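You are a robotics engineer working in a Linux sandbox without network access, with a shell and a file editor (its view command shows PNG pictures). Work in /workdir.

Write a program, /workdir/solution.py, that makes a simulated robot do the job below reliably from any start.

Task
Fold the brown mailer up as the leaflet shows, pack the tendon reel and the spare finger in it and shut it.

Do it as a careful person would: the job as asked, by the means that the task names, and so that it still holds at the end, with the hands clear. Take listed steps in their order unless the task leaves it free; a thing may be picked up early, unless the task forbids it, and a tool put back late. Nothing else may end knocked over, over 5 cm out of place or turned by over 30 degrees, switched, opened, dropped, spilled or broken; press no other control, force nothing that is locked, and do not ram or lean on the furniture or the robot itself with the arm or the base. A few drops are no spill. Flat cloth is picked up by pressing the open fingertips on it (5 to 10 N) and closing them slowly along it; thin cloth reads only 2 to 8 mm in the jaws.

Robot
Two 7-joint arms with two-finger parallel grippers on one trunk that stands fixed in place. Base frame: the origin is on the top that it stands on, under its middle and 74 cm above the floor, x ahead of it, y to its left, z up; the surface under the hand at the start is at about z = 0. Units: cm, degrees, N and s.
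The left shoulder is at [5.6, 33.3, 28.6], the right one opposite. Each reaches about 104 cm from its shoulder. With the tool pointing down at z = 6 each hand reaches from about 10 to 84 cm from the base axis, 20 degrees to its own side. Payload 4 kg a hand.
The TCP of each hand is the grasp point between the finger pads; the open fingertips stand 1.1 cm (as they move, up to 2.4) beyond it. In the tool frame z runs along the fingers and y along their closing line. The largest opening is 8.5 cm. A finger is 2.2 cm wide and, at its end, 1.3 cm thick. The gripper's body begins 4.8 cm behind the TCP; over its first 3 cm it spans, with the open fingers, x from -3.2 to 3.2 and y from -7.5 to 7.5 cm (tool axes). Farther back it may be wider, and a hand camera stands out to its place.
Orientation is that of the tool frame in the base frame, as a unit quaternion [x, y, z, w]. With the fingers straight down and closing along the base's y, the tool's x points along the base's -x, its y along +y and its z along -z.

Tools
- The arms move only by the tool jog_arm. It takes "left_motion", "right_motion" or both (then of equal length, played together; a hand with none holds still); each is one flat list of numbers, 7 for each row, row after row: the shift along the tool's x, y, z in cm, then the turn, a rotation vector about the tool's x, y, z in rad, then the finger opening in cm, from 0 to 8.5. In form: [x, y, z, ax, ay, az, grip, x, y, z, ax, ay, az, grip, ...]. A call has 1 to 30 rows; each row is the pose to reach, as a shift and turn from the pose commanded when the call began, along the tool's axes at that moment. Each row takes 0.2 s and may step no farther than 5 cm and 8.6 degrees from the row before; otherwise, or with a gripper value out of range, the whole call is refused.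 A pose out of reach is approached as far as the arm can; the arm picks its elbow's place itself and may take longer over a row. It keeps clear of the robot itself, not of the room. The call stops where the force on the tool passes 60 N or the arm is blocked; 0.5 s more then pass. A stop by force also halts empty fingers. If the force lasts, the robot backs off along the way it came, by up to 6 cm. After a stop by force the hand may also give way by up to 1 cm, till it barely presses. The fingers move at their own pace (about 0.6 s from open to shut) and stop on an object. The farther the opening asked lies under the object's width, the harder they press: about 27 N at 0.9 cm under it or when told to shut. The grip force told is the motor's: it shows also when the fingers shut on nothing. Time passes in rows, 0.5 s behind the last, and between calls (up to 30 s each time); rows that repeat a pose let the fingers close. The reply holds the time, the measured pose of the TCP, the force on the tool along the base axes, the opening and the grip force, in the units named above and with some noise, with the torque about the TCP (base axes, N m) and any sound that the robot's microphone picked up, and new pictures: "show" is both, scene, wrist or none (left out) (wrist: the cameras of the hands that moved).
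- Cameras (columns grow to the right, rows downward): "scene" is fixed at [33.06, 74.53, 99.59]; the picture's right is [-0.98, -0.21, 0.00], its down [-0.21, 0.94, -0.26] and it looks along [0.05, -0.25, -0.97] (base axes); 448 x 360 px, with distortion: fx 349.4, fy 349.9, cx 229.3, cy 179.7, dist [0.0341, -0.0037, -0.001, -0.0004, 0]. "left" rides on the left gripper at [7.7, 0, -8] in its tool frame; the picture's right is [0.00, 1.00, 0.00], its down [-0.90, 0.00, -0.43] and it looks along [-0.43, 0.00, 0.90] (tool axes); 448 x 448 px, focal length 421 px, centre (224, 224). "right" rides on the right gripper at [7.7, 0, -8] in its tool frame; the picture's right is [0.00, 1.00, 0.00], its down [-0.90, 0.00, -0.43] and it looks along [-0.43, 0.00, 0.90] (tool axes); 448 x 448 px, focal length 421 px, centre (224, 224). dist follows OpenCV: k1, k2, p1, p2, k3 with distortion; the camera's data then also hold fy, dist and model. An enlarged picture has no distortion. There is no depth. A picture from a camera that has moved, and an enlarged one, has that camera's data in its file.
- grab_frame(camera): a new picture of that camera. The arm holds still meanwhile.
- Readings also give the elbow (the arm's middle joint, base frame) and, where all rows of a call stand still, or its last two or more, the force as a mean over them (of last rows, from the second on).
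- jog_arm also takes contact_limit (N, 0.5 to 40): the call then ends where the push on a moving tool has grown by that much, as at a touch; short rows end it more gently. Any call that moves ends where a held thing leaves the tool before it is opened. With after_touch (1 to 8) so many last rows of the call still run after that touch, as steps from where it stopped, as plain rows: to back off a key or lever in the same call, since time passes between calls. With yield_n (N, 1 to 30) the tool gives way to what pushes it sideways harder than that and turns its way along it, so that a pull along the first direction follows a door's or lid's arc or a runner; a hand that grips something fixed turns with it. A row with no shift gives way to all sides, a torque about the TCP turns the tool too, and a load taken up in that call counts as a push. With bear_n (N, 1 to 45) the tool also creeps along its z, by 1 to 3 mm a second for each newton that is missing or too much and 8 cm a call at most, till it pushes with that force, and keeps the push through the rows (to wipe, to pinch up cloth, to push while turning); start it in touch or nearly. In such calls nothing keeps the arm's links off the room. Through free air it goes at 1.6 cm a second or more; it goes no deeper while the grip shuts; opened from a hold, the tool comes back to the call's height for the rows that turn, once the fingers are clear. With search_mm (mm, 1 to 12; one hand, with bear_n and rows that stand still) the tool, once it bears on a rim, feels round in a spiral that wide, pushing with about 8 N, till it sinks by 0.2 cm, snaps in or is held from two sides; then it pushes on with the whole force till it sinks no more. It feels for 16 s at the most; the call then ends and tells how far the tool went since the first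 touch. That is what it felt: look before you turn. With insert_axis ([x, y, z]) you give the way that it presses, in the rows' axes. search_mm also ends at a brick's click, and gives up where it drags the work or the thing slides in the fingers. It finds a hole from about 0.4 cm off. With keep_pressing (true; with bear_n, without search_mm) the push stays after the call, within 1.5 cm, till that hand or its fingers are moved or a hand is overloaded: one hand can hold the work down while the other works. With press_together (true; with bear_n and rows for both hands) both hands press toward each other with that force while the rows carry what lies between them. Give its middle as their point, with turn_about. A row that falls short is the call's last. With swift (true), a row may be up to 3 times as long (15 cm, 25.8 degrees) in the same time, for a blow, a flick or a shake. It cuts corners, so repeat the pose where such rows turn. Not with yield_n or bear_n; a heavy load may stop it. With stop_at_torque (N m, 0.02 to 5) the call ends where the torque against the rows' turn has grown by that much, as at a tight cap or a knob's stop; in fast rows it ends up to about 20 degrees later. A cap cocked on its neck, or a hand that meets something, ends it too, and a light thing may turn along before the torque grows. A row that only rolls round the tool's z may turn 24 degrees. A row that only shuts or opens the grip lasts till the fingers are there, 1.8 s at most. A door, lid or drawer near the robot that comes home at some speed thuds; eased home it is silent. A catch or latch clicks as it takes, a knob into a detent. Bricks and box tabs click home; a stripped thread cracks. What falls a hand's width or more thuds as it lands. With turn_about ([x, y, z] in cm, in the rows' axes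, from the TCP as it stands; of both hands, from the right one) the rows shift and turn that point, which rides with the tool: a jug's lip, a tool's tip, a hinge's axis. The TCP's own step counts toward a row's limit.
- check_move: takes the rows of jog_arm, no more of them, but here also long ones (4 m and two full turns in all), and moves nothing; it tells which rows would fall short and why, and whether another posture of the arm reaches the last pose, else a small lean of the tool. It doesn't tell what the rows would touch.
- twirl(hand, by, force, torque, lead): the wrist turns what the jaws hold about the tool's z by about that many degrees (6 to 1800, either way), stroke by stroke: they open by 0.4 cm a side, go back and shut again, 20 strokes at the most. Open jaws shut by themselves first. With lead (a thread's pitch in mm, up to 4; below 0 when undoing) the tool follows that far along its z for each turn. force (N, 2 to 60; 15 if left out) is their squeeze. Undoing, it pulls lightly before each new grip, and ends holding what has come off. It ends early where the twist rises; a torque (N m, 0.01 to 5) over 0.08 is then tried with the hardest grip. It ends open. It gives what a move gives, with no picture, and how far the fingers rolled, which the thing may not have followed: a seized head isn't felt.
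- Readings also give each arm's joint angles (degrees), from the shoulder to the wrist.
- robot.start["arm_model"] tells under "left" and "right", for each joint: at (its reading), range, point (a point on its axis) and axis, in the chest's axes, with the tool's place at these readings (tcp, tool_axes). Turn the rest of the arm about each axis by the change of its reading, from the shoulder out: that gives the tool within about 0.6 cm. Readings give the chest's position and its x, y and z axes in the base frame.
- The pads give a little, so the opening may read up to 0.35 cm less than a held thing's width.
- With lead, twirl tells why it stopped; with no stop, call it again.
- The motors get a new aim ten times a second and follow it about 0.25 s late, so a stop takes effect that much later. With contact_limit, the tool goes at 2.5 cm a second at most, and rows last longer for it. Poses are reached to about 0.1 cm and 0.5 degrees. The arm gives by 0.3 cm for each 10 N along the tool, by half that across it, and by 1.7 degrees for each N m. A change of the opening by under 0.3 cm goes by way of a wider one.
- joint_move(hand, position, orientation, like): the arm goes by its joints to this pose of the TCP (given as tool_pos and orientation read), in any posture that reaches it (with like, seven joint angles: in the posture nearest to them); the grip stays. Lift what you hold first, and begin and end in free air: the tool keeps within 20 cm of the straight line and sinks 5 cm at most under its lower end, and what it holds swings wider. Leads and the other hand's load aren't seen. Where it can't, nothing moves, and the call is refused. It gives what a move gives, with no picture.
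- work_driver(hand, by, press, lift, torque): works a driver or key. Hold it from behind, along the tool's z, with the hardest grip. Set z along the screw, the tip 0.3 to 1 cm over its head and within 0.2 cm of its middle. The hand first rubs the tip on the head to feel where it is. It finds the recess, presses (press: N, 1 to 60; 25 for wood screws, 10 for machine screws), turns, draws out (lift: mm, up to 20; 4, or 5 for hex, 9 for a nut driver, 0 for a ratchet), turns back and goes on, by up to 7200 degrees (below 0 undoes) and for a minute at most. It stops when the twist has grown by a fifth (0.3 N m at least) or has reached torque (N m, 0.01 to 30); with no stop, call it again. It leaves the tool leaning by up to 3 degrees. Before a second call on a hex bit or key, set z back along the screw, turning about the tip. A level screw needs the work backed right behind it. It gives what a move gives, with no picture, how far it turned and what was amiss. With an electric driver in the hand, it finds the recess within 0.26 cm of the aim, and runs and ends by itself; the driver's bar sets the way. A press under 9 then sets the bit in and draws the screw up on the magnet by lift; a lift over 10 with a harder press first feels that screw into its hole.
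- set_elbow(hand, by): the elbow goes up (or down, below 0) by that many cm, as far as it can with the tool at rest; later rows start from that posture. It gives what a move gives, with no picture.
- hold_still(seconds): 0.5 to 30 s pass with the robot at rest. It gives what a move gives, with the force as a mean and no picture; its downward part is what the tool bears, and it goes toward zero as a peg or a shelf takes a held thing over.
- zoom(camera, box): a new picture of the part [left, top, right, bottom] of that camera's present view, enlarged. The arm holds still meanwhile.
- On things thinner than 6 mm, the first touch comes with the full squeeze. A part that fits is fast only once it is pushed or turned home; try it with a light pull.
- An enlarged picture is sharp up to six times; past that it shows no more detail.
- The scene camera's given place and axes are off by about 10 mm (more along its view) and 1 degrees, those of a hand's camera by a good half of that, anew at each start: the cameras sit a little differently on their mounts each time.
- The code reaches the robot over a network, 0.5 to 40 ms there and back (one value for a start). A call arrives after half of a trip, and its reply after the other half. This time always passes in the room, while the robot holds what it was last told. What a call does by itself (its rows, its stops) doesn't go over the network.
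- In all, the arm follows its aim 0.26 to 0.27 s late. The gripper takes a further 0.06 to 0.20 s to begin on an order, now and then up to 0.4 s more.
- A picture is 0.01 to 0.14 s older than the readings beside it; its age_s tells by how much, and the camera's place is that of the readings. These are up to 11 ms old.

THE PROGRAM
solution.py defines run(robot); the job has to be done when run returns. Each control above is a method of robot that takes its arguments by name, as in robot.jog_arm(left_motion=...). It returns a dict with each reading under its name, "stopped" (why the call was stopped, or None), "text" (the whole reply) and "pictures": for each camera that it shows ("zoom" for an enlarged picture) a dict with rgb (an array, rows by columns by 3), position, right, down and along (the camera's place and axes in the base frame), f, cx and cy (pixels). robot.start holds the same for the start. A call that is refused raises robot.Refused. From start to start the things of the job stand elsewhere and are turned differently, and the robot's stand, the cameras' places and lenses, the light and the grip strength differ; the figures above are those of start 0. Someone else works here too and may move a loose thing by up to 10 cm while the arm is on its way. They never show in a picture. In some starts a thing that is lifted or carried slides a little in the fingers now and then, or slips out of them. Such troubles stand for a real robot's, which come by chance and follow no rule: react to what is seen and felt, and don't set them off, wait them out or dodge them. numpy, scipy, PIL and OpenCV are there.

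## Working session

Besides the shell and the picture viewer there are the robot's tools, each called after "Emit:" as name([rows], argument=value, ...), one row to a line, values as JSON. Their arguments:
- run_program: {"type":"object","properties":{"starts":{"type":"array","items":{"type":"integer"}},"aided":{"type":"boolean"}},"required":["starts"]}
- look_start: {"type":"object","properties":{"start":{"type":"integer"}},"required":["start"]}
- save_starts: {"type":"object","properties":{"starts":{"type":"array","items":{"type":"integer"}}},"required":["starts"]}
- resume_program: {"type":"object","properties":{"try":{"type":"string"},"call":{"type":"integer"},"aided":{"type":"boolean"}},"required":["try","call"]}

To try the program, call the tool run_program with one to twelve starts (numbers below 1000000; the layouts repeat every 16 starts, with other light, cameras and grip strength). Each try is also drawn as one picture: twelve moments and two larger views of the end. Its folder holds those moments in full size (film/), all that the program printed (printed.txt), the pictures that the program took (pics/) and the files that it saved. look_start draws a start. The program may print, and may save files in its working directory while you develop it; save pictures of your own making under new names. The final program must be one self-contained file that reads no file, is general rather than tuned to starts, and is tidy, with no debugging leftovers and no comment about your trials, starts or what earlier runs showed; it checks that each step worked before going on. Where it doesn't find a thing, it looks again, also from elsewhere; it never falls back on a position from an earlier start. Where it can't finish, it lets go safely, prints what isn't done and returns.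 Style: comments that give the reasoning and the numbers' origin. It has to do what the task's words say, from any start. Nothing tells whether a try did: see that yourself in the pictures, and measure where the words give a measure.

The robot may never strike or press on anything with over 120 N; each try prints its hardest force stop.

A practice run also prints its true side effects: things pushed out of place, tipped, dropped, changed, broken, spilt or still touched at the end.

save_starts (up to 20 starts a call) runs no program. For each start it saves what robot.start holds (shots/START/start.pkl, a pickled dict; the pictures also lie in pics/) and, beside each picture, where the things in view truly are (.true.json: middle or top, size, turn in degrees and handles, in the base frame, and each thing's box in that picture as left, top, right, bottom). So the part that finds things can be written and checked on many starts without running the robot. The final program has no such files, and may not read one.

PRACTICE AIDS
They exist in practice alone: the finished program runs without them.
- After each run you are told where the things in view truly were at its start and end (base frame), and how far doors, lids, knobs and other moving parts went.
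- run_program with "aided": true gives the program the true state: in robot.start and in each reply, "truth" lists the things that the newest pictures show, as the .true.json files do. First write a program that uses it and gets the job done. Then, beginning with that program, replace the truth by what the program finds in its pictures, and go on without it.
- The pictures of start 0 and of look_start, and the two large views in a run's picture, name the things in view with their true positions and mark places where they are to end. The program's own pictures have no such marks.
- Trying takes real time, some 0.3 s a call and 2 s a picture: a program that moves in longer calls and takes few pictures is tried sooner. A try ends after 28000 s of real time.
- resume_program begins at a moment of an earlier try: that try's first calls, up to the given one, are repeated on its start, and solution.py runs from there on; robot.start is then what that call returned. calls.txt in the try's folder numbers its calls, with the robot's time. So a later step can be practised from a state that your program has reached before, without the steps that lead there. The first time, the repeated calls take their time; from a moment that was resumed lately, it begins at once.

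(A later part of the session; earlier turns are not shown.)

Emit:
run_program(starts=[44,45,46,47,49,50,51,53,54,55,57,59], aided=true)

```text
start 44: the program ran to its end; ended at 546 s after 152 calls; force stops 0; side effects: none; picture: runs/076_start44/film.png
truly, at the start (base frame, cm): brown mailer middle [17.5, 20.1, 0.1], turned -76.0 degrees; tendon reel middle [40.1, 41.9, 0.9], turned -162.0 degrees; brown mailer inside top [17.9, 20.2, 0.3], turned -76.0 degrees; spare finger middle [27.2, 47.2, 1.0], turned -86.0 degrees; lid middle [54.4, 61.5, 27.4], turned -135.0 degrees; silica gel jar middle [54.4, 61.5, 21.9], turned -135.0 degrees; leaflet middle [47.7, 7.7, 13.3], turned -130.0 degrees; brown mailer right lid wing middle [35.7, 14.5, 0.1], turned to 0.0 degrees (shut 90.0, open 0.0); brown mailer right back ear middle [27.9, 11.8, 0.1], turned to 0.0 degrees (shut 90.0, open 0.0); brown mailer right inner wall middle [22.1, 2.4, 0.1], turned to -0.0 degrees (shut 90.0, open 0.0); brown mailer right wall top middle [21.3, 5.5, 0.1], turned to -0.0 degrees (shut 90.0, open 0.0); brown mailer left lid wing middle [30.8, 33.8, 0.1], turned to 0.0 degrees (shut 90.0, open 0.0); brown mailer right outer wall middle [20.5, 8.7, 0.1], turned to -0.0 degrees (shut 90.0, open 0.0); brown mailer tuck flap middle [40.6, 26.0, 0.1], turned to -0.0 degrees (shut 90.0, open 0.0); brown mailer lid middle [33.2, 24.1, 0.1], turned to -0.0 degrees (shut 90.0, open 0.0); brown mailer back wall middle [25.4, 22.1, 0.1], turned to -0.0 degrees (shut 90.0, open 0.0)
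truly, at the end (base frame, cm): brown mailer middle [-5.6, 21.9, 0.7], turned 30.0 degrees; tendon reel middle [40.1, 41.9, 0.9], turned -162.0 degrees; brown mailer inside top [-5.8, 22.2, 0.8], turned 30.0 degrees; spare finger middle [27.2, 47.2, 1.0], turned -86.0 degrees; brown mailer left front ear middle [-11.6, 11.2, 3.7], turned to -27.9 degrees (shut 90.0, open 0.0); brown mailer left wall top middle [-18.6, 14.4, 0.4], turned to 0.0 degrees (shut 90.0, open 0.0); brown mailer left inner wall middle [-21.5, 12.8, 0.3], turned to -0.0 degrees (shut 90.0, open 0.0); brown mailer left outer wall middle [-15.8, 16.1, 0.5], turned to 0.2 degrees (shut 90.0, open 0.0); brown mailer front wall middle [-3.0, 17.3, 4.1], turned to 82.5 degrees (shut 90.0, open 0.0); brown mailer left back ear middle [-18.8, 23.5, -0.2], turned to 1.1 degrees (shut 90.0, open 0.0); brown mailer tuck flap middle [-17.3, 42.5, -1.6], turned to 0.0 degrees (shut 90.0, open 0.0); brown mailer lid middle [-13.5, 35.9, -0.8], turned to -1.1 degrees (shut 90.0, open 0.0); brown mailer back wall middle [-9.6, 28.9, 0.0], turned to -0.6 degrees (shut 90.0, open 0.0); brown mailer left lid wing middle [-22.2, 31.0, -1.1], turned to -1.8 degrees (shut 90.0, open 0.0); brown mailer right lid wing middle [-4.9, 40.8, -0.5], turned to 0.5 degrees (shut 90.0, open 0.0); brown mailer right front ear middle [6.3, 22.5, 4.3], turned to -2.0 degrees (shut 90.0, open 0.0)
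truly, parts that move: brown mailer right lid wing turns from 90 (shut) to 0 (open) degrees: 0 at the start, 0 to 0.5 on the way, 0.5 at the end; brown mailer right back ear turns from 90 (shut) to 0 (open) degrees: 0 at the start, 0 to 0.4 on the way, 0.4 at the end; brown mailer right inner wall turns from 90 (shut) to 0 (open) degrees: -0 at the start, -0 to 0.3 on the way, 0.1 at the end; brown mailer right wall top turns from 90 (shut) to 0 (open) degrees: -0 at the start, -0 to 0.3 on the way, 0.2 at the end; brown mailer left lid wing turns from 90 (shut) to 0 (open) degrees: 0 at the start, -1.8 to 0 on the way, -1.8 at the end; brown mailer right outer wall turns from 90 (shut) to 0 (open) degrees: -0 at the start, -1.1 to 0.3 on the way, -0.3 at the end; brown mailer tuck flap turns from 90 (shut) to 0 (open) degrees: -0 at the start, -0 to -0 on the way, 0 at the end; brown mailer lid turns from 90 (shut) to 0 (open) degrees: -0 at the start, -1.5 to 0.1 on the way, -1.1 at the end
Giving up: the mailer was not found again. Not done: raise the back wall; set the back wall upright; fold in t

start 45: the program ran to its end; ended at 588 s after 239 calls; force stops 0; side effects: none; picture: runs/076_start45/film.png
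truly, at the start (base frame, cm): brown mailer middle [12.5, 10.9, 0.1], turned -80.0 degrees; tendon reel middle [18.9, 32.5, 0.9], turned -85.0 degrees; brown mailer inside top [12.8, 11.0, 0.3], turned -80.0 degrees; spare finger middle [33.0, 35.0, 1.0], turned -45.0 degrees; leaflet middle [49.2, 5.1, 13.3], turned -93.0 degrees; brown mailer right lid wing middle [30.1, 3.8, 0.1], turned to 0.0 degrees (shut 90.0, open 0.0); brown mailer tuck flap middle [36.0, 14.9, 0.1], turned to -0.0 degrees (shut 90.0, open 0.0); brown mailer lid middle [28.4, 13.6, 0.1], turned to -0.0 degrees (shut 90.0, open 0.0); brown mailer right back ear middle [22.1, 1.7, 0.1], turned to 0.0 degrees (shut 90.0, open 0.0); brown mailer back wall middle [20.5, 12.3, 0.1], turned to -0.0 degrees (shut 90.0, open 0.0); brown mailer left lid wing middle [26.8, 23.4, 0.1], turned to 0.0 degrees (shut 90.0, open 0.0); brown mailer right outer wall middle [14.4, -0.7, 0.1], turned to -0.0 degrees (shut 90.0, open 0.0); brown mailer right wall top middle [15.0, -3.9, 0.1], turned to -0.0 degrees (shut 90.0, open 0.0); brown mailer left back ear middle [18.6, 22.8, 0.1], turned to 0.0 degrees (shut 90.0, open 0.0); brown mailer right inner wall middle [15.5, -7.1, 0.1], turned to -0.0 degrees (shut 90.0, open 0.0); brown mailer left outer wall middle [10.5, 22.5, 0.1], turned to -0.0 degrees (shut 90.0, open 0.0)
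truly, at the end (base frame, cm): brown mailer middle [12.9, 11.1, 0.1], turned -84.0 degrees; tendon reel middle [38.7, -33.2, 0.9], turned -45.0 degrees; brown mailer inside top [13.3, 11.1, 0.3], turned -84.0 degrees; spare finger middle [38.7, -24.0, 1.0], turned -180.0 degrees; leaflet middle [49.3, 5.1, 13.3], turned -93.0 degrees; brown mailer tuck flap middle [36.6, 13.7, 0.1], turned to -0.0 degrees (shut 90.0, open 0.0); brown mailer lid middle [29.0, 12.9, 0.1], turned to 0.1 degrees (shut 90.0, open 0.0); brown mailer right lid wing middle [30.2, 3.0, 0.1], turned to 0.1 degrees (shut 90.0, open 0.0); brown mailer left lid wing middle [27.9, 22.8, 0.1], turned to 0.0 degrees (shut 90.0, open 0.0); brown mailer back wall middle [21.0, 12.0, 0.1], turned to -0.0 degrees (shut 90.0, open 0.0); brown mailer right back ear middle [22.1, 1.4, 0.1], turned to 0.2 degrees (shut 90.0, open 0.0); brown mailer left back ear middle [19.7, 22.6, 0.1], turned to 0.1 degrees (shut 90.0, open 0.0); brown mailer right outer wall middle [14.2, -0.6, 0.1], turned to 0.1 degrees (shut 90.0, open 0.0); brown mailer right wall top middle [14.6, -3.9, 0.1], turned to -0.0 degrees (shut 90.0, open 0.0); brown mailer left outer wall middle [11.6, 22.7, 0.1], turned to 0.0 degrees (shut 90.0, open 0.0); brown mailer right inner wall middle [15.0, -7.1, 0.1], turned to -0.0 degrees (shut 90.0, open 0.0)
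truly, parts that move: brown mailer right lid wing turns from 90 (shut) to 0 (open) degrees: 0 at the start, 0 to 0.1 on the way, 0.1 at the end; brown mailer tuck flap turns from 90 (shut) to 0 (open) degrees: -0 at the start, -0 to -0 on the way, -0 at the end; brown mailer lid turns from 90 (shut) to 0 (open) degrees: -0 at the start, -0 to 0.1 on the way, 0.1 at the end; brown mailer right back ear turns from 90 (shut) to 0 (open) degrees: 0 at the start, 0 to 0.2 on the way, 0.2 at the end; brown mailer back wall turns from 90 (shut) to 0 (open) degrees: -0 at the start, -0 to -0 on the way, -0 at the end; brown mailer left lid wing turns from 90 (shut) to 0 (open) degrees: 0 at the start, 0 to 0 on the way, 0 at the end; brown mailer right outer wall turns from 90 (shut) to 0 (open) degrees: -0 at the start, -0 to 0.1 on the way, 0.1 at the end; brown mailer right wall top turns from 90 (shut) to 0 (open) degrees: -0 at the start, -0 to -0 on the way, -0 at the end
Giving up: it failed time and again. Not done: raise the back wall; set the back wall upright; fold in the lef

start 46: the program ran to its end; ended at 960 s after 376 calls; force stops 1, the hardest at 60 N; side effects: none; picture: runs/076_start46/film.png
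truly, at the start (base frame, cm): brown mailer middle [19.0, -21.0, 0.1], turned 99.0 degrees; tendon reel middle [28.0, -43.8, 0.9], turned 81.0 degrees; brown mailer inside top [18.6, -21.1, 0.3], turned 99.0 degrees; spare finger middle [19.8, -55.6, 1.0], turned -101.0 degrees; lid middle [10.0, -77.0, 27.4], turned 90.0 degrees; silica gel jar middle [10.0, -77.0, 21.9], turned 90.0 degrees; brown mailer right front ear middle [25.3, -9.2, 0.1], turned to -0.0 degrees (shut 90.0, open 0.0); brown mailer front wall middle [27.1, -19.7, 0.1], turned to 0.0 degrees (shut 90.0, open 0.0); brown mailer right outer wall middle [17.2, -9.4, 0.1], turned to -0.0 degrees (shut 90.0, open 0.0); brown mailer right wall top middle [16.7, -6.1, 0.1], turned to -0.0 degrees (shut 90.0, open 0.0); brown mailer right inner wall middle [16.2, -2.9, 0.1], turned to -0.0 degrees (shut 90.0, open 0.0); brown mailer left front ear middle [28.6, -30.3, 0.1], turned to -0.0 degrees (shut 90.0, open 0.0); brown mailer right back ear middle [9.5, -11.7, 0.1], turned to 0.0 degrees (shut 90.0, open 0.0); brown mailer back wall middle [11.0, -22.3, 0.1], turned to -0.0 degrees (shut 90.0, open 0.0); brown mailer left outer wall middle [20.9, -32.6, 0.1], turned to -0.0 degrees (shut 90.0, open 0.0); brown mailer left inner wall middle [21.9, -39.1, 0.1], turned to -0.0 degrees (shut 90.0, open 0.0)
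truly, at the end (base frame, cm): brown mailer middle [21.8, -7.5, 0.1], turned -153.0 degrees; tendon reel middle [28.0, -43.8, 0.9], turned 81.0 degrees; brown mailer inside top [22.0, -7.8, 0.3], turned -153.0 degrees; spare finger middle [19.8, -55.6, 1.0], turned -101.0 degrees; brown mailer tuck flap middle [24.5, -12.7, 14.2], turned to -56.0 degrees (shut 90.0, open 0.0); brown mailer lid middle [25.2, -14.1, 7.5], turned to 90.8 degrees (shut 90.0, open 0.0); brown mailer right lid wing middle [16.5, -18.9, 7.7], turned to -5.5 degrees (shut 90.0, open 0.0); brown mailer front wall middle [19.0, -2.1, 3.0], turned to 71.6 degrees (shut 90.0, open 0.0); brown mailer right front ear middle [9.5, -7.0, 2.8], turned to -0.8 degrees (shut 90.0, open 0.0); brown mailer left lid wing middle [34.2, -9.8, 7.8], turned to -8.5 degrees (shut 90.0, open 0.0); brown mailer left front ear middle [28.5, 2.8, 2.8], turned to -0.8 degrees (shut 90.0, open 0.0); brown mailer right outer wall middle [11.3, -12.9, 0.1], turned to 0.0 degrees (shut 90.0, open 0.0); brown mailer back wall middle [25.3, -14.3, 1.8], turned to 32.2 degrees (shut 90.0, open 0.0); brown mailer right back ear middle [15.8, -19.1, 1.7], turned to 0.1 degrees (shut 90.0, open 0.0); brown mailer right wall top middle [8.4, -14.4, 0.1], turned to -0.3 degrees (shut 90.0, open 0.0); brown mailer right inner wall middle [5.5, -15.9, 0.1], turned to 0.3 degrees (shut 90.0, open 0.0)
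truly, parts that move: brown mailer right front ear turns from 90 (shut) to 0 (open) degrees: -0 at the start, -1 to -0 on the way, -0.8 at the end; brown mailer front wall turns from 90 (shut) to 0 (open) degrees: 0 at the start, 0 to 93 on the way, 71.6 at the end; brown mailer right outer wall turns from 90 (shut) to 0 (open) degrees: -0 at the start, -0.9 to 0.2 on the way, 0 at the end; brown mailer right wall top turns from 90 (shut) to 0 (open) degrees: -0 at the start, -1 to -0 on the way, -0.3 at the end; brown mailer right inner wall turns from 90 (shut) to 0 (open) degrees: -0 at the start, -0 to 1.1 on the way, 0.3 at the end; brown mailer left front ear turns from 90 (shut) to 0 (open) degrees: -0 at the start, -1 to -0 on the way, -0.8 at the end; brown mailer right back ear turns from 90 (shut) to 0 (open) degrees: 0 at the start, 0 to 0.1 on the way, 0.1 at the end; brown mailer back wall turns from 90 (shut) to 0 (open) degrees: -0 at the start, -0.1 to 115.9 on the way, 32.2 at the end
Giving up: it failed time and again. Not done: set the back wall upright; fold in the left back ear; fold in t

start 47: the program ran to its end; ended at 1456 s after 586 calls; force stops 0; side effects: none; picture: runs/076_start47/film.png
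truly, at the start (base frame, cm): brown mailer middle [28.1, 41.9, 0.1], turned -109.0 degrees; tendon reel middle [53.7, 51.0, 0.9], turned 12.0 degrees; brown mailer inside top [28.5, 41.7, 0.3], turned -109.0 degrees; spare finger middle [45.7, 66.3, 1.0], turned 177.0 degrees; brown mailer left back ear middle [39.0, 49.4, 0.1], turned to 0.0 degrees (shut 90.0, open 0.0); brown mailer left lid wing middle [46.6, 46.1, 0.1], turned to 0.0 degrees (shut 90.0, open 0.0); brown mailer left outer wall middle [31.8, 53.0, 0.1], turned to -0.0 degrees (shut 90.0, open 0.0); brown mailer left wall top middle [32.9, 56.1, 0.1], turned to -0.0 degrees (shut 90.0, open 0.0); brown mailer back wall middle [35.8, 39.3, 0.1], turned to -0.0 degrees (shut 90.0, open 0.0); brown mailer left inner wall middle [33.9, 59.2, 0.1], turned to -0.0 degrees (shut 90.0, open 0.0); brown mailer lid middle [43.4, 36.7, 0.1], turned to -0.0 degrees (shut 90.0, open 0.0); brown mailer left front ear middle [23.9, 54.5, 0.1], turned to -0.0 degrees (shut 90.0, open 0.0); brown mailer tuck flap middle [50.7, 34.3, 0.1], turned to -0.0 degrees (shut 90.0, open 0.0); brown mailer front wall middle [20.4, 44.5, 0.1], turned to 0.0 degrees (shut 90.0, open 0.0); brown mailer right back ear middle [32.2, 29.2, 0.1], turned to 0.0 degrees (shut 90.0, open 0.0); brown mailer right lid wing middle [40.3, 27.3, 0.1], turned to 0.0 degrees (shut 90.0, open 0.0)
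truly, at the end (base frame, cm): brown mailer middle [33.9, 27.8, 0.1], turned 28.0 degrees; tendon reel middle [53.7, 51.0, 0.9], turned 12.0 degrees; brown mailer inside top [33.7, 28.1, 0.3], turned 28.0 degrees; spare finger middle [45.7, 66.3, 1.0], turned 177.0 degrees; brown mailer tuck flap middle [26.5, 41.4, 14.3], turned to -0.1 degrees (shut 90.0, open 0.0); brown mailer lid middle [29.3, 36.2, 9.4], turned to -43.6 degrees (shut 90.0, open 0.0); brown mailer left front ear middle [28.1, 20.2, 3.5], turned to 84.5 degrees (shut 90.0, open 0.0); brown mailer left lid wing middle [20.5, 31.5, 9.4], turned to -0.0 degrees (shut 90.0, open 0.0); brown mailer right lid wing middle [38.0, 41.0, 9.4], turned to -0.0 degrees (shut 90.0, open 0.0); brown mailer left inner wall middle [17.8, 19.1, 0.2], turned to 0.1 degrees (shut 90.0, open 0.0); brown mailer left back ear middle [24.5, 26.4, 3.2], turned to 78.3 degrees (shut 90.0, open 0.0); brown mailer left wall top middle [20.6, 20.6, 0.2], turned to 0.1 degrees (shut 90.0, open 0.0); brown mailer left outer wall middle [23.5, 22.2, 0.2], turned to 0.6 degrees (shut 90.0, open 0.0); brown mailer front wall middle [36.8, 22.4, 3.0], turned to 72.1 degrees (shut 90.0, open 0.0); brown mailer right inner wall middle [42.4, 32.4, 6.4], turned to 73.3 degrees (shut 90.0, open 0.0); brown mailer back wall middle [31.3, 32.6, 3.1], turned to 83.7 degrees (shut 90.0, open 0.0)
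truly, parts that move: brown mailer left back ear turns from 90 (shut) to 0 (open) degrees: 0 at the start, -80.3 to 132.4 on the way, 78.3 at the end; brown mailer left lid wing turns from 90 (shut) to 0 (open) degrees: 0 at the start, 0 to 0 on the way, -0 at the end; brown mailer left outer wall turns from 90 (shut) to 0 (open) degrees: -0 at the start, -0 to 3.3 on the way, 0.6 at the end; brown mailer left wall top turns from 90 (shut) to 0 (open) degrees: -0 at the start, -0 to 0.4 on the way, 0.1 at the end; brown mailer back wall turns from 90 (shut) to 0 (open) degrees: -0 at the start, -0.2 to 167.1 on the way, 83.7 at the end; brown mailer left inner wall turns from 90 (shut) to 0 (open) degrees: -0 at the start, -0 to 0.2 on the way, 0.1 at the end; brown mailer lid turns from 90 (shut) to 0 (open) degrees: -0 at the start, -80.6 to 36.3 on the way, -43.6 at the end; brown mailer left front ear turns from 90 (shut) to 0 (open) degrees: -0 at the start, -1 to 85.4 on the way, 84.5 at the end
Giving up: it failed time and again. Not done: roll in and lock the right side; raise the left side; roll in a

start 49: the program ran to its end; ended at 1468 s after 614 calls; force stops 0; side effects: none; picture: runs/076_start49/film.png
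truly, at the start (base frame, cm): brown mailer middle [24.4, 38.9, 0.1], turned -125.0 degrees; tendon reel middle [54.5, 49.3, 0.9], turned 73.0 degrees; brown mailer inside top [24.7, 38.7, 0.3], turned -125.0 degrees; spare finger middle [43.5, 65.4, 1.0], turned -147.0 degrees; leaflet middle [57.0, 15.4, 13.3], turned -140.0 degrees; brown mailer right lid wing middle [31.9, 21.5, 0.1], turned to 0.0 degrees (shut 90.0, open 0.0); brown mailer tuck flap middle [43.9, 25.2, 0.1], turned to -0.0 degrees (shut 90.0, open 0.0); brown mailer left wall top middle [33.0, 51.3, 0.1], turned to -0.0 degrees (shut 90.0, open 0.0); brown mailer left inner wall middle [34.9, 53.9, 0.1], turned to -0.0 degrees (shut 90.0, open 0.0); brown mailer left outer wall middle [31.1, 48.5, 0.1], turned to -0.0 degrees (shut 90.0, open 0.0); brown mailer left back ear middle [37.0, 43.1, 0.1], turned to 0.0 degrees (shut 90.0, open 0.0); brown mailer right back ear middle [24.8, 25.6, 0.1], turned to 0.0 degrees (shut 90.0, open 0.0); brown mailer left front ear middle [24.0, 52.2, 0.1], turned to -0.0 degrees (shut 90.0, open 0.0); brown mailer lid middle [37.6, 29.6, 0.1], turned to -0.0 degrees (shut 90.0, open 0.0); brown mailer left lid wing middle [43.4, 37.8, 0.1], turned to 0.0 degrees (shut 90.0, open 0.0); brown mailer back wall middle [31.1, 34.2, 0.1], turned to -0.0 degrees (shut 90.0, open 0.0)
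truly, at the end (base frame, cm): brown mailer middle [42.3, 30.6, 0.1], turned 104.0 degrees; brown mailer left wall top middle [44.3, 22.4, 6.2], turned to 84.4 degrees (shut 90.0, open 0.0); leaflet middle [57.0, 15.4, 13.3], turned -140.0 degrees; brown mailer left lid wing middle [44.1, 23.3, 3.9], turned to 95.8 degrees (shut 90.0, open 0.0); brown mailer left outer wall middle [44.4, 22.1, 3.2], turned to 89.6 degrees (shut 90.0, open 0.0); brown mailer left inner wall middle [44.3, 22.7, 3.3], turned to 94.9 degrees (shut 90.0, open 0.0); brown mailer lid middle [42.3, 30.6, 6.1], turned to 89.9 degrees (shut 90.0, open 0.0); brown mailer tuck flap middle [47.1, 31.8, 3.3], turned to 89.7 degrees (shut 90.0, open 0.0); brown mailer front wall middle [47.3, 31.8, 3.1], turned to 89.1 degrees (shut 90.0, open 0.0); brown mailer back wall middle [37.4, 29.3, 3.2], turned to 91.3 degrees (shut 90.0, open 0.0); brown mailer right wall top middle [40.2, 38.8, 6.2], turned to 88.0 degrees (shut 90.0, open 0.0); brown mailer right lid wing middle [40.4, 37.9, 3.8], turned to 94.7 degrees (shut 90.0, open 0.0); brown mailer right inner wall middle [40.3, 38.4, 3.3], turned to 91.3 degrees (shut 90.0, open 0.0); brown mailer right outer wall middle [40.1, 39.0, 3.2], turned to 89.6 degrees (shut 90.0, open 0.0)
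truly, parts that move: brown mailer right lid wing turns from 90 (shut) to 0 (open) degrees: 0 at the start, -2.6 to 170.3 on the way, 94.7 at the end; brown mailer tuck flap turns from 90 (shut) to 0 (open) degrees: -0 at the start, -1.4 to 115.9 on the way, 89.7 at the end; brown mailer left wall top turns from 90 (shut) to 0 (open) degrees: -0 at the start, -0 to 85.7 on the way, 84.4 at the end; brown mailer left inner wall turns from 90 (shut) to 0 (open) degrees: -0 at the start, -0 to 96.1 on the way, 94.9 at the end; brown mailer left outer wall turns from 90 (shut) to 0 (open) degrees: -0 at the start, -0 to 90 on the way, 89.6 at the end; brown mailer left back ear turns from 90 (shut) to 0 (open) degrees: 0 at the start, -80.3 to 131.9 on the way, 89.5 at the end; brown mailer right back ear turns from 90 (shut) to 0 (open) degrees: 0 at the start, -80.3 to 128.1 on the way, 89.5 at the end; brown mailer left front ear turns from 90 (shut) to 0 (open) degrees: -0 at the start, -1 to 89.5 on the way, 89.4 at the end
The mailer is folded, packed and shut.

start 50: the program ran to its end; ended at 1215 s after 485 calls; force stops 0; side effects: none; picture: runs/076_start50/film.png
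truly, at the start (base frame, cm): brown mailer middle [27.5, 43.4, 0.1], turned -108.0 degrees; tendon reel middle [49.2, 59.3, 0.9], turned 172.0 degrees; brown mailer inside top [27.9, 43.3, 0.3], turned -108.0 degrees; spare finger middle [38.3, 64.7, 1.0], turned -44.0 degrees; silica gel jar middle [68.6, 75.7, 21.9], turned -135.0 degrees; leaflet middle [57.6, 15.3, 13.3], turned -138.0 degrees; brown mailer left inner wall middle [33.2, 60.8, 0.1], turned to -0.0 degrees (shut 90.0, open 0.0); brown mailer left wall top middle [32.2, 57.7, 0.1], turned to -0.0 degrees (shut 90.0, open 0.0); brown mailer left back ear middle [38.4, 51.0, 0.1], turned to 0.0 degrees (shut 90.0, open 0.0); brown mailer left outer wall middle [31.2, 54.6, 0.1], turned to -0.0 degrees (shut 90.0, open 0.0); brown mailer left lid wing middle [46.0, 47.8, 0.1], turned to 0.0 degrees (shut 90.0, open 0.0); brown mailer left front ear middle [23.2, 56.0, 0.1], turned to -0.0 degrees (shut 90.0, open 0.0); brown mailer back wall middle [35.3, 40.9, 0.1], turned to -0.0 degrees (shut 90.0, open 0.0); brown mailer lid middle [42.9, 38.4, 0.1], turned to -0.0 degrees (shut 90.0, open 0.0); brown mailer right lid wing middle [39.8, 28.9, 0.1], turned to 0.0 degrees (shut 90.0, open 0.0); brown mailer right inner wall middle [21.8, 26.0, 0.1], turned to -0.0 degrees (shut 90.0, open 0.0)
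truly, at the end (base frame, cm): brown mailer middle [33.0, 49.9, 0.1], turned 92.0 degrees; brown mailer left wall top middle [33.3, 41.4, 6.2], turned to 82.2 degrees (shut 90.0, open 0.0); brown mailer left front ear middle [36.5, 41.6, 3.2], turned to 89.4 degrees (shut 90.0, open 0.0); brown mailer lid middle [33.0, 49.9, 6.1], turned to 89.4 degrees (shut 90.0, open 0.0); brown mailer left lid wing middle [33.3, 42.4, 3.9], turned to 95.1 degrees (shut 90.0, open 0.0); brown mailer left inner wall middle [33.3, 41.8, 3.3], turned to 97.1 degrees (shut 90.0, open 0.0); brown mailer left outer wall middle [33.3, 41.2, 3.2], turned to 89.6 degrees (shut 90.0, open 0.0); brown mailer tuck flap middle [38.0, 50.0, 3.4], turned to 89.7 degrees (shut 90.0, open 0.0); brown mailer front wall middle [38.5, 50.1, 3.1], turned to 83.0 degrees (shut 90.0, open 0.0); brown mailer back wall middle [28.0, 49.7, 3.2], turned to 91.3 degrees (shut 90.0, open 0.0); brown mailer right front ear middle [36.0, 58.6, 3.2], turned to 84.6 degrees (shut 90.0, open 0.0); leaflet middle [57.6, 15.3, 13.3], turned -138.0 degrees; brown mailer right back ear middle [29.9, 58.7, 2.9], turned to 77.9 degrees (shut 90.0, open 0.0); brown mailer right outer wall middle [32.7, 61.6, 0.5], turned to 6.8 degrees (shut 90.0, open 0.0); brown mailer right wall top middle [32.6, 64.9, 1.0], turned to 24.0 degrees (shut 90.0, open 0.0); brown mailer right inner wall middle [32.5, 67.5, 2.8], turned to 3.9 degrees (shut 90.0, open 0.0)
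truly, parts that move: brown mailer left inner wall turns from 90 (shut) to 0 (open) degrees: -0 at the start, -0 to 107.7 on the way, 97.1 at the end; brown mailer left wall top turns from 90 (shut) to 0 (open) degrees: -0 at the start, -0 to 83.3 on the way, 82.2 at the end; brown mailer left back ear turns from 90 (shut) to 0 (open) degrees: 0 at the start, -80.3 to 131.1 on the way, 89.5 at the end; brown mailer left outer wall turns from 90 (shut) to 0 (open) degrees: -0 at the start, -0.6 to 90.4 on the way, 89.6 at the end; brown mailer left lid wing turns from 90 (shut) to 0 (open) degrees: 0 at the start, 0 to 172 on the way, 95.1 at the end; brown mailer left front ear turns from 90 (shut) to 0 (open) degrees: -0 at the start, -0.9 to 91.1 on the way, 89.4 at the end; brown mailer back wall turns from 90 (shut) to 0 (open) degrees: -0 at the start, -0.2 to 167.2 on the way, 91.3 at the end; brown mailer lid turns from 90 (shut) to 0 (open) degrees: -0 at the start, -81.1 to 89.5 on the way, 89.4 at the end
The mailer is folded, packed and shut.

start 51: the program ran to its end; ended at 1043 s after 443 calls; force stops 0; side effects: none; picture: runs/076_start51/film.png
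truly, at the start (base frame, cm): brown mailer middle [27.3, 42.4, 0.1], turned -99.0 degrees; tendon reel middle [54.5, 58.3, 0.9], turned -154.0 degrees; brown mailer inside top [27.7, 42.3, 0.3], turned -99.0 degrees; spare finger middle [38.5, 62.0, 1.0], turned 118.0 degrees; leaflet middle [56.8, 19.4, 13.3], turned -128.0 degrees; lid middle [68.6, 75.7, 27.4], turned -135.0 degrees; brown mailer left back ear middle [36.8, 51.7, 0.1], turned to 0.0 degrees (shut 90.0, open 0.0); brown mailer left lid wing middle [44.8, 49.8, 0.1], turned to 0.0 degrees (shut 90.0, open 0.0); brown mailer left inner wall middle [30.0, 60.5, 0.1], turned to -0.0 degrees (shut 90.0, open 0.0); brown mailer left wall top middle [29.5, 57.3, 0.1], turned to -0.0 degrees (shut 90.0, open 0.0); silica gel jar middle [68.6, 75.7, 21.9], turned -135.0 degrees; brown mailer left outer wall middle [29.0, 54.0, 0.1], turned to -0.0 degrees (shut 90.0, open 0.0); brown mailer back wall middle [35.3, 41.2, 0.1], turned to -0.0 degrees (shut 90.0, open 0.0); brown mailer lid middle [43.2, 40.0, 0.1], turned to -0.0 degrees (shut 90.0, open 0.0); brown mailer right inner wall middle [24.5, 24.3, 0.1], turned to -0.0 degrees (shut 90.0, open 0.0); brown mailer left front ear middle [21.0, 54.1, 0.1], turned to -0.0 degrees (shut 90.0, open 0.0)
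truly, at the end (base frame, cm): brown mailer left wall top middle [35.6, 42.8, 6.2], turned to 83.2 degrees (shut 90.0, open 0.0); brown mailer left front ear middle [38.5, 42.9, 3.0], turned to 89.4 degrees (shut 90.0, open 0.0); brown mailer lid middle [35.5, 51.3, 6.1], turned to 89.3 degrees (shut 90.0, open 0.0); brown mailer left lid wing middle [35.6, 43.8, 3.9], turned to 96.1 degrees (shut 90.0, open 0.0); brown mailer tuck flap middle [40.4, 51.4, 3.4], turned to 90.3 degrees (shut 90.0, open 0.0); brown mailer left inner wall middle [35.6, 43.2, 3.3], turned to 96.1 degrees (shut 90.0, open 0.0); brown mailer left outer wall middle [35.6, 42.6, 3.2], turned to 89.6 degrees (shut 90.0, open 0.0); brown mailer front wall middle [40.6, 51.4, 3.1], turned to 89.1 degrees (shut 90.0, open 0.0); leaflet middle [56.8, 19.4, 13.3], turned -128.0 degrees; brown mailer right wall top middle [35.3, 59.7, 6.2], turned to 85.4 degrees (shut 90.0, open 0.0); brown mailer back wall middle [30.4, 51.2, 3.2], turned to 91.2 degrees (shut 90.0, open 0.0); brown mailer right inner wall middle [35.3, 59.4, 3.3], turned to 93.8 degrees (shut 90.0, open 0.0); brown mailer right outer wall middle [35.3, 60.0, 3.2], turned to 89.6 degrees (shut 90.0, open 0.0); lid middle [68.6, 75.7, 27.4], turned -135.0 degrees; silica gel jar middle [68.6, 75.7, 21.9], turned -135.0 degrees
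truly, parts that move: brown mailer left back ear turns from 90 (shut) to 0 (open) degrees: 0 at the start, -80.3 to 132.4 on the way, 89.5 at the end; brown mailer left lid wing turns from 90 (shut) to 0 (open) degrees: 0 at the start, -5.5 to 172 on the way, 96.1 at the end; brown mailer left inner wall turns from 90 (shut) to 0 (open) degrees: -0 at the start, -0 to 107.8 on the way, 96.1 at the end; brown mailer left wall top turns from 90 (shut) to 0 (open) degrees: -0 at the start, -0.1 to 90.2 on the way, 83.2 at the end; brown mailer left outer wall turns from 90 (shut) to 0 (open) degrees: -0 at the start, -0 to 90.5 on the way, 89.6 at the end; brown mailer back wall turns from 90 (shut) to 0 (open) degrees: -0 at the start, -0.1 to 167.4 on the way, 91.2 at the end; brown mailer lid turns from 90 (shut) to 0 (open) degrees: -0 at the start, -80.3 to 89.3 on the way, 89.3 at the end; brown mailer right inner wall turns from 90 (shut) to 0 (open) degrees: -0 at the start, -0 to 107.9 on the way, 93.8 at the end
The mailer is folded, packed and shut.

start 53: the program ran to its end; ended at 775 s after 345 calls; force stops 0; side effects: none; picture: runs/076_start53/film.png
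truly, at the start (base frame, cm): brown mailer middle [28.1, 37.4, 0.1], turned 152.0 degrees; tendon reel middle [47.4, 46.3, 0.9], turned 112.0 degrees; brown mailer inside top [27.9, 37.0, 0.3], turned 152.0 degrees; spare finger middle [35.7, 58.2, 1.0], turned -154.0 degrees; leaflet middle [45.4, 5.0, 13.3], turned -139.0 degrees; lid middle [61.5, 68.6, 27.4], turned -135.0 degrees; brown mailer left front ear middle [41.3, 39.5, 0.1], turned to -0.0 degrees (shut 90.0, open 0.0); silica gel jar middle [61.5, 68.6, 21.9], turned -135.0 degrees; brown mailer front wall middle [31.9, 44.5, 0.1], turned to 0.0 degrees (shut 90.0, open 0.0); brown mailer left lid wing middle [29.3, 18.4, 0.1], turned to 0.0 degrees (shut 90.0, open 0.0); brown mailer left outer wall middle [38.5, 31.9, 0.1], turned to -0.0 degrees (shut 90.0, open 0.0); brown mailer left wall top middle [41.4, 30.3, 0.1], turned to -0.0 degrees (shut 90.0, open 0.0); brown mailer left inner wall middle [44.3, 28.8, 0.1], turned to -0.0 degrees (shut 90.0, open 0.0); brown mailer left back ear middle [33.8, 25.3, 0.1], turned to 0.0 degrees (shut 90.0, open 0.0); brown mailer right front ear middle [22.4, 49.4, 0.1], turned to -0.0 degrees (shut 90.0, open 0.0); brown mailer tuck flap middle [17.0, 16.3, 0.1], turned to -0.0 degrees (shut 90.0, open 0.0)
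truly, at the end (base frame, cm): brown mailer middle [27.6, 35.5, 0.2], turned 157.0 degrees; tendon reel middle [47.4, 46.3, 0.9], turned 112.0 degrees; brown mailer inside top [27.4, 35.1, 0.3], turned 157.0 degrees; spare finger middle [35.7, 58.2, 1.0], turned -154.0 degrees; leaflet middle [45.4, 5.0, 13.3], turned -139.0 degrees; brown mailer tuck flap middle [18.8, 15.1, 6.4], turned to 1.0 degrees (shut 90.0, open 0.0); brown mailer left lid wing middle [30.6, 17.3, 2.6], turned to 0.2 degrees (shut 90.0, open 0.0); brown mailer lid middle [21.4, 21.2, 2.6], turned to 29.2 degrees (shut 90.0, open 0.0); brown mailer front wall middle [29.9, 41.0, 3.0], turned to 72.0 degrees (shut 90.0, open 0.0); brown mailer left back ear middle [34.2, 23.9, 0.2], turned to 0.6 degrees (shut 90.0, open 0.0); brown mailer left front ear middle [39.7, 36.8, 2.9], turned to -0.9 degrees (shut 90.0, open 0.0); brown mailer right front ear middle [20.1, 45.2, 2.9], turned to -0.9 degrees (shut 90.0, open 0.0); brown mailer left outer wall middle [38.4, 30.9, 0.2], turned to 0.0 degrees (shut 90.0, open 0.0); brown mailer back wall middle [24.3, 28.0, 0.1], turned to 0.4 degrees (shut 90.0, open 0.0); brown mailer left wall top middle [41.4, 29.6, 0.2], turned to -0.0 degrees (shut 90.0, open 0.0); brown mailer left inner wall middle [44.4, 28.3, 0.2], turned to 0.0 degrees (shut 90.0, open 0.0)
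truly, parts that move: brown mailer left front ear turns from 90 (shut) to 0 (open) degrees: -0 at the start, -1.1 to -0 on the way, -0.9 at the end; brown mailer front wall turns from 90 (shut) to 0 (open) degrees: 0 at the start, 0 to 92.9 on the way, 72 at the end; brown mailer left lid wing turns from 90 (shut) to 0 (open) degrees: 0 at the start, 0 to 0.3 on the way, 0.2 at the end; brown mailer left outer wall turns from 90 (shut) to 0 (open) degrees: -0 at the start, -1.1 to 0.2 on the way, 0 at the end; brown mailer left wall top turns from 90 (shut) to 0 (open) degrees: -0 at the start, -1 to -0 on the way, -0 at the end; brown mailer left inner wall turns from 90 (shut) to 0 (open) degrees: -0 at the start, -0 to 1.3 on the way, 0 at the end; brown mailer left back ear turns from 90 (shut) to 0 (open) degrees: 0 at the start, 0 to 0.8 on the way, 0.6 at the end; brown mailer right front ear turns from 90 (shut) to 0 (open) degrees: -0 at the start, -1.1 to -0 on the way, -0.9 at the end
Giving up: it failed time and again. Not done: raise the back wall; set the back wall upright; fold in the lef

start 54: the program ran to its end; ended at 1846 s after 749 calls; force stops 0; side effects: none; picture: runs/076_start54/film.png
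truly, at the start (base frame, cm): brown mailer middle [28.7, 44.7, 0.1], turned -84.0 degrees; tendon reel middle [58.1, 48.9, 0.9], turned -175.0 degrees; brown mailer inside top [29.1, 44.7, 0.3], turned -84.0 degrees; spare finger middle [49.9, 63.7, 1.0], turned -88.0 degrees; leaflet middle [53.2, 13.4, 13.3], turned -126.0 degrees; brown mailer back wall middle [36.9, 45.5, 0.1], turned to -0.0 degrees (shut 90.0, open 0.0); brown mailer lid middle [44.8, 46.3, 0.1], turned to -0.0 degrees (shut 90.0, open 0.0); brown mailer left back ear middle [35.6, 56.1, 0.1], turned to 0.0 degrees (shut 90.0, open 0.0); brown mailer left lid wing middle [43.9, 56.2, 0.1], turned to 0.0 degrees (shut 90.0, open 0.0); brown mailer tuck flap middle [52.4, 47.0, 0.1], turned to -0.0 degrees (shut 90.0, open 0.0); brown mailer right lid wing middle [45.9, 36.4, 0.1], turned to 0.0 degrees (shut 90.0, open 0.0); brown mailer right back ear middle [37.7, 34.8, 0.1], turned to 0.0 degrees (shut 90.0, open 0.0); brown mailer left outer wall middle [27.6, 56.4, 0.1], turned to -0.0 degrees (shut 90.0, open 0.0); brown mailer left wall top middle [27.2, 59.6, 0.1], turned to -0.0 degrees (shut 90.0, open 0.0); brown mailer right outer wall middle [29.9, 33.0, 0.1], turned to -0.0 degrees (shut 90.0, open 0.0); brown mailer left inner wall middle [26.9, 62.9, 0.1], turned to -0.0 degrees (shut 90.0, open 0.0)
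truly, at the end (base frame, cm): brown mailer middle [29.1, 50.7, 0.1], turned 93.0 degrees; brown mailer right front ear middle [31.7, 59.7, 3.1], turned to 77.7 degrees (shut 90.0, open 0.0); brown mailer lid middle [29.1, 50.7, 6.2], turned to 88.2 degrees (shut 90.0, open 0.0); brown mailer right lid wing middle [28.8, 58.1, 4.0], turned to 96.0 degrees (shut 90.0, open 0.0); brown mailer tuck flap middle [34.0, 50.9, 3.6], turned to 91.3 degrees (shut 90.0, open 0.0); brown mailer front wall middle [34.3, 50.9, 3.1], turned to 88.4 degrees (shut 90.0, open 0.0); brown mailer right back ear middle [25.8, 59.4, 2.9], turned to 77.7 degrees (shut 90.0, open 0.0); brown mailer right inner wall middle [28.2, 68.4, 2.7], turned to 3.1 degrees (shut 90.0, open 0.0); leaflet middle [53.2, 13.4, 13.3], turned -126.0 degrees; brown mailer right wall top middle [28.3, 65.6, 1.0], turned to 22.1 degrees (shut 90.0, open 0.0); brown mailer right outer wall middle [28.5, 62.4, 0.5], turned to 6.7 degrees (shut 90.0, open 0.0); brown mailer left wall top middle [29.6, 42.2, 6.2], turned to 82.6 degrees (shut 90.0, open 0.0); brown mailer back wall middle [24.1, 50.4, 3.2], turned to 91.2 degrees (shut 90.0, open 0.0); brown mailer left inner wall middle [29.5, 42.6, 3.3], turned to 96.6 degrees (shut 90.0, open 0.0); brown mailer left outer wall middle [29.6, 41.9, 3.2], turned to 89.6 degrees (shut 90.0, open 0.0)
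truly, parts that move: brown mailer back wall turns from 90 (shut) to 0 (open) degrees: -0 at the start, -0.2 to 167.3 on the way, 91.2 at the end; brown mailer lid turns from 90 (shut) to 0 (open) degrees: -0 at the start, -81.6 to 88.3 on the way, 88.2 at the end; brown mailer left back ear turns from 90 (shut) to 0 (open) degrees: 0 at the start, -80.3 to 135.3 on the way, 89.5 at the end; brown mailer left lid wing turns from 90 (shut) to 0 (open) degrees: 0 at the start, -4.1 to 172 on the way, 95.8 at the end; brown mailer tuck flap turns from 90 (shut) to 0 (open) degrees: -0 at the start, -1 to 117.1 on the way, 91.3 at the end; brown mailer right lid wing turns from 90 (shut) to 0 (open) degrees: 0 at the start, -0.5 to 172 on the way, 96 at the end; brown mailer right back ear turns from 90 (shut) to 0 (open) degrees: 0 at the start, -80.3 to 125.4 on the way, 77.7 at the end; brown mailer left outer wall turns from 90 (shut) to 0 (open) degrees: -0 at the start, -0.8 to 90.4 on the way, 89.6 at the end
The mailer is folded, packed and shut.

start 55: the program ran to its end; ended at 1179 s after 362 calls; force stops 0; side effects: none; picture: runs/076_start55/film.png
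truly, at the start (base frame, cm): brown mailer middle [27.7, 42.6, 0.1], turned -152.0 degrees; tendon reel middle [55.9, 53.7, 0.9], turned -5.0 degrees; brown mailer inside top [27.9, 42.2, 0.3], turned -152.0 degrees; spare finger middle [44.3, 64.1, 1.0], turned 22.0 degrees; brown mailer left outer wall middle [38.1, 48.1, 0.1], turned to -0.0 degrees (shut 90.0, open 0.0); brown mailer left wall top middle [41.0, 49.6, 0.1], turned to -0.0 degrees (shut 90.0, open 0.0); brown mailer left inner wall middle [43.9, 51.1, 0.1], turned to -0.0 degrees (shut 90.0, open 0.0); brown mailer left front ear middle [33.4, 54.6, 0.1], turned to -0.0 degrees (shut 90.0, open 0.0); brown mailer left back ear middle [40.8, 40.5, 0.1], turned to 0.0 degrees (shut 90.0, open 0.0); leaflet middle [58.0, 20.4, 13.3], turned -123.0 degrees; brown mailer front wall middle [23.9, 49.8, 0.1], turned to 0.0 degrees (shut 90.0, open 0.0); brown mailer tuck flap middle [38.8, 21.5, 0.1], turned to -0.0 degrees (shut 90.0, open 0.0); brown mailer back wall middle [31.5, 35.4, 0.1], turned to -0.0 degrees (shut 90.0, open 0.0); brown mailer left lid wing middle [44.0, 32.9, 0.1], turned to 0.0 degrees (shut 90.0, open 0.0); brown mailer right lid wing middle [26.4, 23.6, 0.1], turned to 0.0 degrees (shut 90.0, open 0.0); brown mailer lid middle [35.2, 28.3, 0.1], turned to -0.0 degrees (shut 90.0, open 0.0)
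truly, at the end (base frame, cm): brown mailer middle [26.3, 42.6, 0.2], turned -105.0 degrees; tendon reel middle [55.9, 53.7, 0.9], turned -5.0 degrees; brown mailer inside top [26.7, 42.5, 0.4], turned -105.0 degrees; spare finger middle [44.3, 64.1, 1.0], turned 22.0 degrees; brown mailer tuck flap middle [30.4, 41.7, 14.7], turned to -61.9 degrees (shut 90.0, open 0.0); brown mailer right lid wing middle [30.1, 31.5, 8.7], turned to -7.9 degrees (shut 90.0, open 0.0); brown mailer lid middle [32.4, 41.1, 8.4], turned to 84.2 degrees (shut 90.0, open 0.0)
truly, parts that move: brown mailer left outer wall turns from 90 (shut) to 0 (open) degrees: -0 at the start, -0 to 0.7 on the way, 0.7 at the end; brown mailer left wall top turns from 90 (shut) to 0 (open) degrees: -0 at the start, -0 to 1 on the way, 1 at the end; brown mailer left inner wall turns from 90 (shut) to 0 (open) degrees: -0 at the start, -0 to 0.1 on the way, 0.1 at the end; brown mailer left front ear turns from 90 (shut) to 0 (open) degrees: -0 at the start, -0.9 to 0.3 on the way, 0.3 at the end; brown mailer left back ear turns from 90 (shut) to 0 (open) degrees: 0 at the start, 0 to 0.3 on the way, 0.2 at the end; brown mailer front wall turns from 90 (shut) to 0 (open) degrees: 0 at the start, 0 to 91.3 on the way, 58.3 at the end; brown mailer tuck flap turns from 90 (shut) to 0 (open) degrees: -0 at the start, -125 to 8 on the way, -61.9 at the end; brown mailer back wall turns from 90 (shut) to 0 (open) degrees: -0 at the start, -0.1 to 120.8 on the way, 44.8 at the end
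Giving up: the mailer was not found again. Not done: set the back wall upright; fold in the left back ear; fol

start 57: the program ran to its end; ended at 1541 s after 632 calls; force stops 0; side effects: none; picture: runs/076_start57/film.png
truly, at the start (base frame, cm): brown mailer middle [26.4, 39.6, 0.1], turned -158.0 degrees; tendon reel middle [55.7, 57.7, 0.9], turned -153.0 degrees; brown mailer inside top [26.6, 39.2, 0.3], turned -158.0 degrees; spare finger middle [52.3, 42.0, 1.0], turned 34.0 degrees; lid middle [68.6, 75.7, 27.4], turned -135.0 degrees; brown mailer left inner wall middle [43.4, 46.5, 0.1], turned to -0.0 degrees (shut 90.0, open 0.0); brown mailer left wall top middle [40.4, 45.3, 0.1], turned to -0.0 degrees (shut 90.0, open 0.0); silica gel jar middle [68.6, 75.7, 21.9], turned -135.0 degrees; brown mailer left front ear middle [33.3, 51.0, 0.1], turned to -0.0 degrees (shut 90.0, open 0.0); brown mailer left outer wall middle [37.3, 44.0, 0.1], turned to -0.0 degrees (shut 90.0, open 0.0); leaflet middle [59.7, 15.3, 13.3], turned -138.0 degrees; brown mailer tuck flap middle [35.5, 17.5, 0.1], turned to -0.0 degrees (shut 90.0, open 0.0); brown mailer left back ear middle [39.3, 36.2, 0.1], turned to 0.0 degrees (shut 90.0, open 0.0); brown mailer front wall middle [23.4, 47.1, 0.1], turned to 0.0 degrees (shut 90.0, open 0.0); brown mailer lid middle [32.6, 24.6, 0.1], turned to -0.0 degrees (shut 90.0, open 0.0); brown mailer right lid wing middle [23.4, 20.8, 0.1], turned to 0.0 degrees (shut 90.0, open 0.0)
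truly, at the end (base frame, cm): brown mailer middle [36.4, 35.0, 0.1], turned -123.0 degrees; tendon reel middle [55.7, 57.7, 0.9], turned -153.0 degrees; brown mailer inside top [36.7, 34.8, 0.3], turned -123.0 degrees; spare finger middle [52.3, 42.0, 1.0], turned 34.0 degrees; brown mailer left lid wing middle [49.6, 38.3, 9.5], turned to 0.0 degrees (shut 90.0, open 0.0); brown mailer right inner wall middle [31.2, 26.9, 6.2], turned to 72.8 degrees (shut 90.0, open 0.0); brown mailer right lid wing middle [38.9, 21.6, 9.5], turned to 0.0 degrees (shut 90.0, open 0.0); brown mailer right wall top middle [29.6, 24.5, 5.2], turned to 41.4 degrees (shut 90.0, open 0.0); brown mailer tuck flap middle [49.1, 26.9, 14.5], turned to 0.4 degrees (shut 90.0, open 0.0); brown mailer lid middle [44.2, 30.0, 9.5], turned to -44.4 degrees (shut 90.0, open 0.0); brown mailer left front ear middle [37.7, 44.3, 3.6], turned to 85.9 degrees (shut 90.0, open 0.0); brown mailer right front ear middle [28.5, 29.9, 3.6], turned to 86.1 degrees (shut 90.0, open 0.0); brown mailer left back ear middle [44.2, 41.1, 3.1], turned to 64.5 degrees (shut 90.0, open 0.0); brown mailer right outer wall middle [30.6, 26.1, 2.5], turned to 51.3 degrees (shut 90.0, open 0.0); brown mailer right back ear middle [34.3, 26.0, 3.2], turned to 83.2 degrees (shut 90.0, open 0.0); brown mailer front wall middle [31.3, 38.3, 3.0], turned to 71.9 degrees (shut 90.0, open 0.0)
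truly, parts that move: brown mailer left inner wall turns from 90 (shut) to 0 (open) degrees: -0 at the start, -0 to 0.2 on the way, 0 at the end; brown mailer left wall top turns from 90 (shut) to 0 (open) degrees: -0 at the start, -0 to 0.4 on the way, 0.1 at the end; brown mailer left front ear turns from 90 (shut) to 0 (open) degrees: -0 at the start, -1.1 to 86.9 on the way, 85.9 at the end; brown mailer left outer wall turns from 90 (shut) to 0 (open) degrees: -0 at the start, -0 to 3.7 on the way, 0.5 at the end; brown mailer tuck flap turns from 90 (shut) to 0 (open) degrees: -0 at the start, -0 to 8 on the way, 0.4 at the end; brown mailer left back ear turns from 90 (shut) to 0 (open) degrees: 0 at the start, -80.3 to 126 on the way, 64.5 at the end; brown mailer front wall turns from 90 (shut) to 0 (open) degrees: 0 at the start, 0 to 92.4 on the way, 71.9 at the end; brown mailer lid turns from 90 (shut) to 0 (open) degrees: -0 at the start, -84.1 to 37 on the way, -44.4 at the end
Giving up: it failed time and again. Not done: roll in and lock the right side; raise the left side; roll in a

start 59: the program ran to its end; ended at 1193 s after 525 calls; force stops 0; side effects: none; picture: runs/076_start59/film.png
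truly, at the start (base frame, cm): brown mailer middle [24.4, 33.0, 0.1], turned -64.0 degrees; tendon reel middle [29.9, 56.1, 0.9], turned 11.0 degrees; brown mailer inside top [24.7, 33.2, 0.3], turned -64.0 degrees; spare finger middle [46.9, 53.6, 1.0], turned -49.0 degrees; leaflet middle [47.5, 7.9, 13.3], turned -124.0 degrees; lid middle [61.5, 68.6, 27.4], turned -135.0 degrees; silica gel jar middle [61.5, 68.6, 21.9], turned -135.0 degrees; brown mailer right inner wall middle [32.5, 16.7, 0.1], turned to -0.0 degrees (shut 90.0, open 0.0); brown mailer right wall top middle [31.1, 19.5, 0.1], turned to -0.0 degrees (shut 90.0, open 0.0); brown mailer right outer wall middle [29.6, 22.5, 0.1], turned to -0.0 degrees (shut 90.0, open 0.0); brown mailer right front ear middle [22.0, 19.9, 0.1], turned to -0.0 degrees (shut 90.0, open 0.0); brown mailer right back ear middle [36.3, 27.0, 0.1], turned to 0.0 degrees (shut 90.0, open 0.0); brown mailer left lid wing middle [34.5, 49.2, 0.1], turned to 0.0 degrees (shut 90.0, open 0.0); brown mailer tuck flap middle [45.7, 43.6, 0.1], turned to -0.0 degrees (shut 90.0, open 0.0); brown mailer lid middle [38.9, 40.2, 0.1], turned to -0.0 degrees (shut 90.0, open 0.0); brown mailer left back ear middle [26.8, 46.1, 0.1], turned to 0.0 degrees (shut 90.0, open 0.0)
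truly, at the end (base frame, cm): brown mailer middle [34.0, 33.0, 0.1], turned 50.0 degrees; leaflet middle [47.5, 7.9, 13.3], turned -124.0 degrees; brown mailer right wall top middle [39.4, 39.5, 6.2], turned to 91.5 degrees (shut 90.0, open 0.0); brown mailer right front ear middle [41.9, 37.4, 3.2], turned to 89.4 degrees (shut 90.0, open 0.0); brown mailer left wall top middle [28.5, 26.6, 6.2], turned to 86.7 degrees (shut 90.0, open 0.0); brown mailer lid middle [34.0, 33.1, 6.1], turned to 90.0 degrees (shut 90.0, open 0.0); brown mailer right lid wing middle [38.8, 38.8, 3.9], turned to 95.9 degrees (shut 90.0, open 0.0); brown mailer tuck flap middle [37.8, 29.9, 3.3], turned to 89.1 degrees (shut 90.0, open 0.0); brown mailer front wall middle [38.2, 29.5, 3.1], turned to 83.7 degrees (shut 90.0, open 0.0); brown mailer left front ear middle [31.0, 24.5, 3.2], turned to 89.4 degrees (shut 90.0, open 0.0); brown mailer right outer wall middle [39.6, 39.7, 3.2], turned to 89.5 degrees (shut 90.0, open 0.0); brown mailer right inner wall middle [39.2, 39.2, 3.2], turned to 87.8 degrees (shut 90.0, open 0.0); brown mailer left lid wing middle [29.1, 27.3, 3.9], turned to 94.0 degrees (shut 90.0, open 0.0); brown mailer left inner wall middle [28.8, 26.8, 3.3], turned to 92.6 degrees (shut 90.0, open 0.0); brown mailer left outer wall middle [28.4, 26.4, 3.2], turned to 89.5 degrees (shut 90.0, open 0.0); brown mailer back wall middle [30.1, 36.3, 3.2], turned to 90.8 degrees (shut 90.0, open 0.0)
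truly, parts that move: brown mailer right inner wall turns from 90 (shut) to 0 (open) degrees: -0 at the start, -0 to 99.1 on the way, 87.8 at the end; brown mailer right wall top turns from 90 (shut) to 0 (open) degrees: -0 at the start, -1 to 94.5 on the way, 91.5 at the end; brown mailer right outer wall turns from 90 (shut) to 0 (open) degrees: -0 at the start, -0.2 to 90 on the way, 89.5 at the end; brown mailer right front ear turns from 90 (shut) to 0 (open) degrees: -0 at the start, -1 to 89.5 on the way, 89.4 at the end; brown mailer right back ear turns from 90 (shut) to 0 (open) degrees: 0 at the start, -80.3 to 131.8 on the way, 89.5 at the end; brown mailer left lid wing turns from 90 (shut) to 0 (open) degrees: 0 at the start, -1 to 169.5 on the way, 94 at the end; brown mailer tuck flap turns from 90 (shut) to 0 (open) degrees: -0 at the start, -2.4 to 106 on the way, 89.1 at the end; brown mailer lid turns from 90 (shut) to 0 (open) degrees: -0 at the start, -82.4 to 90.1 on the way, 90 at the end
The mailer is folded, packed and shut.
```

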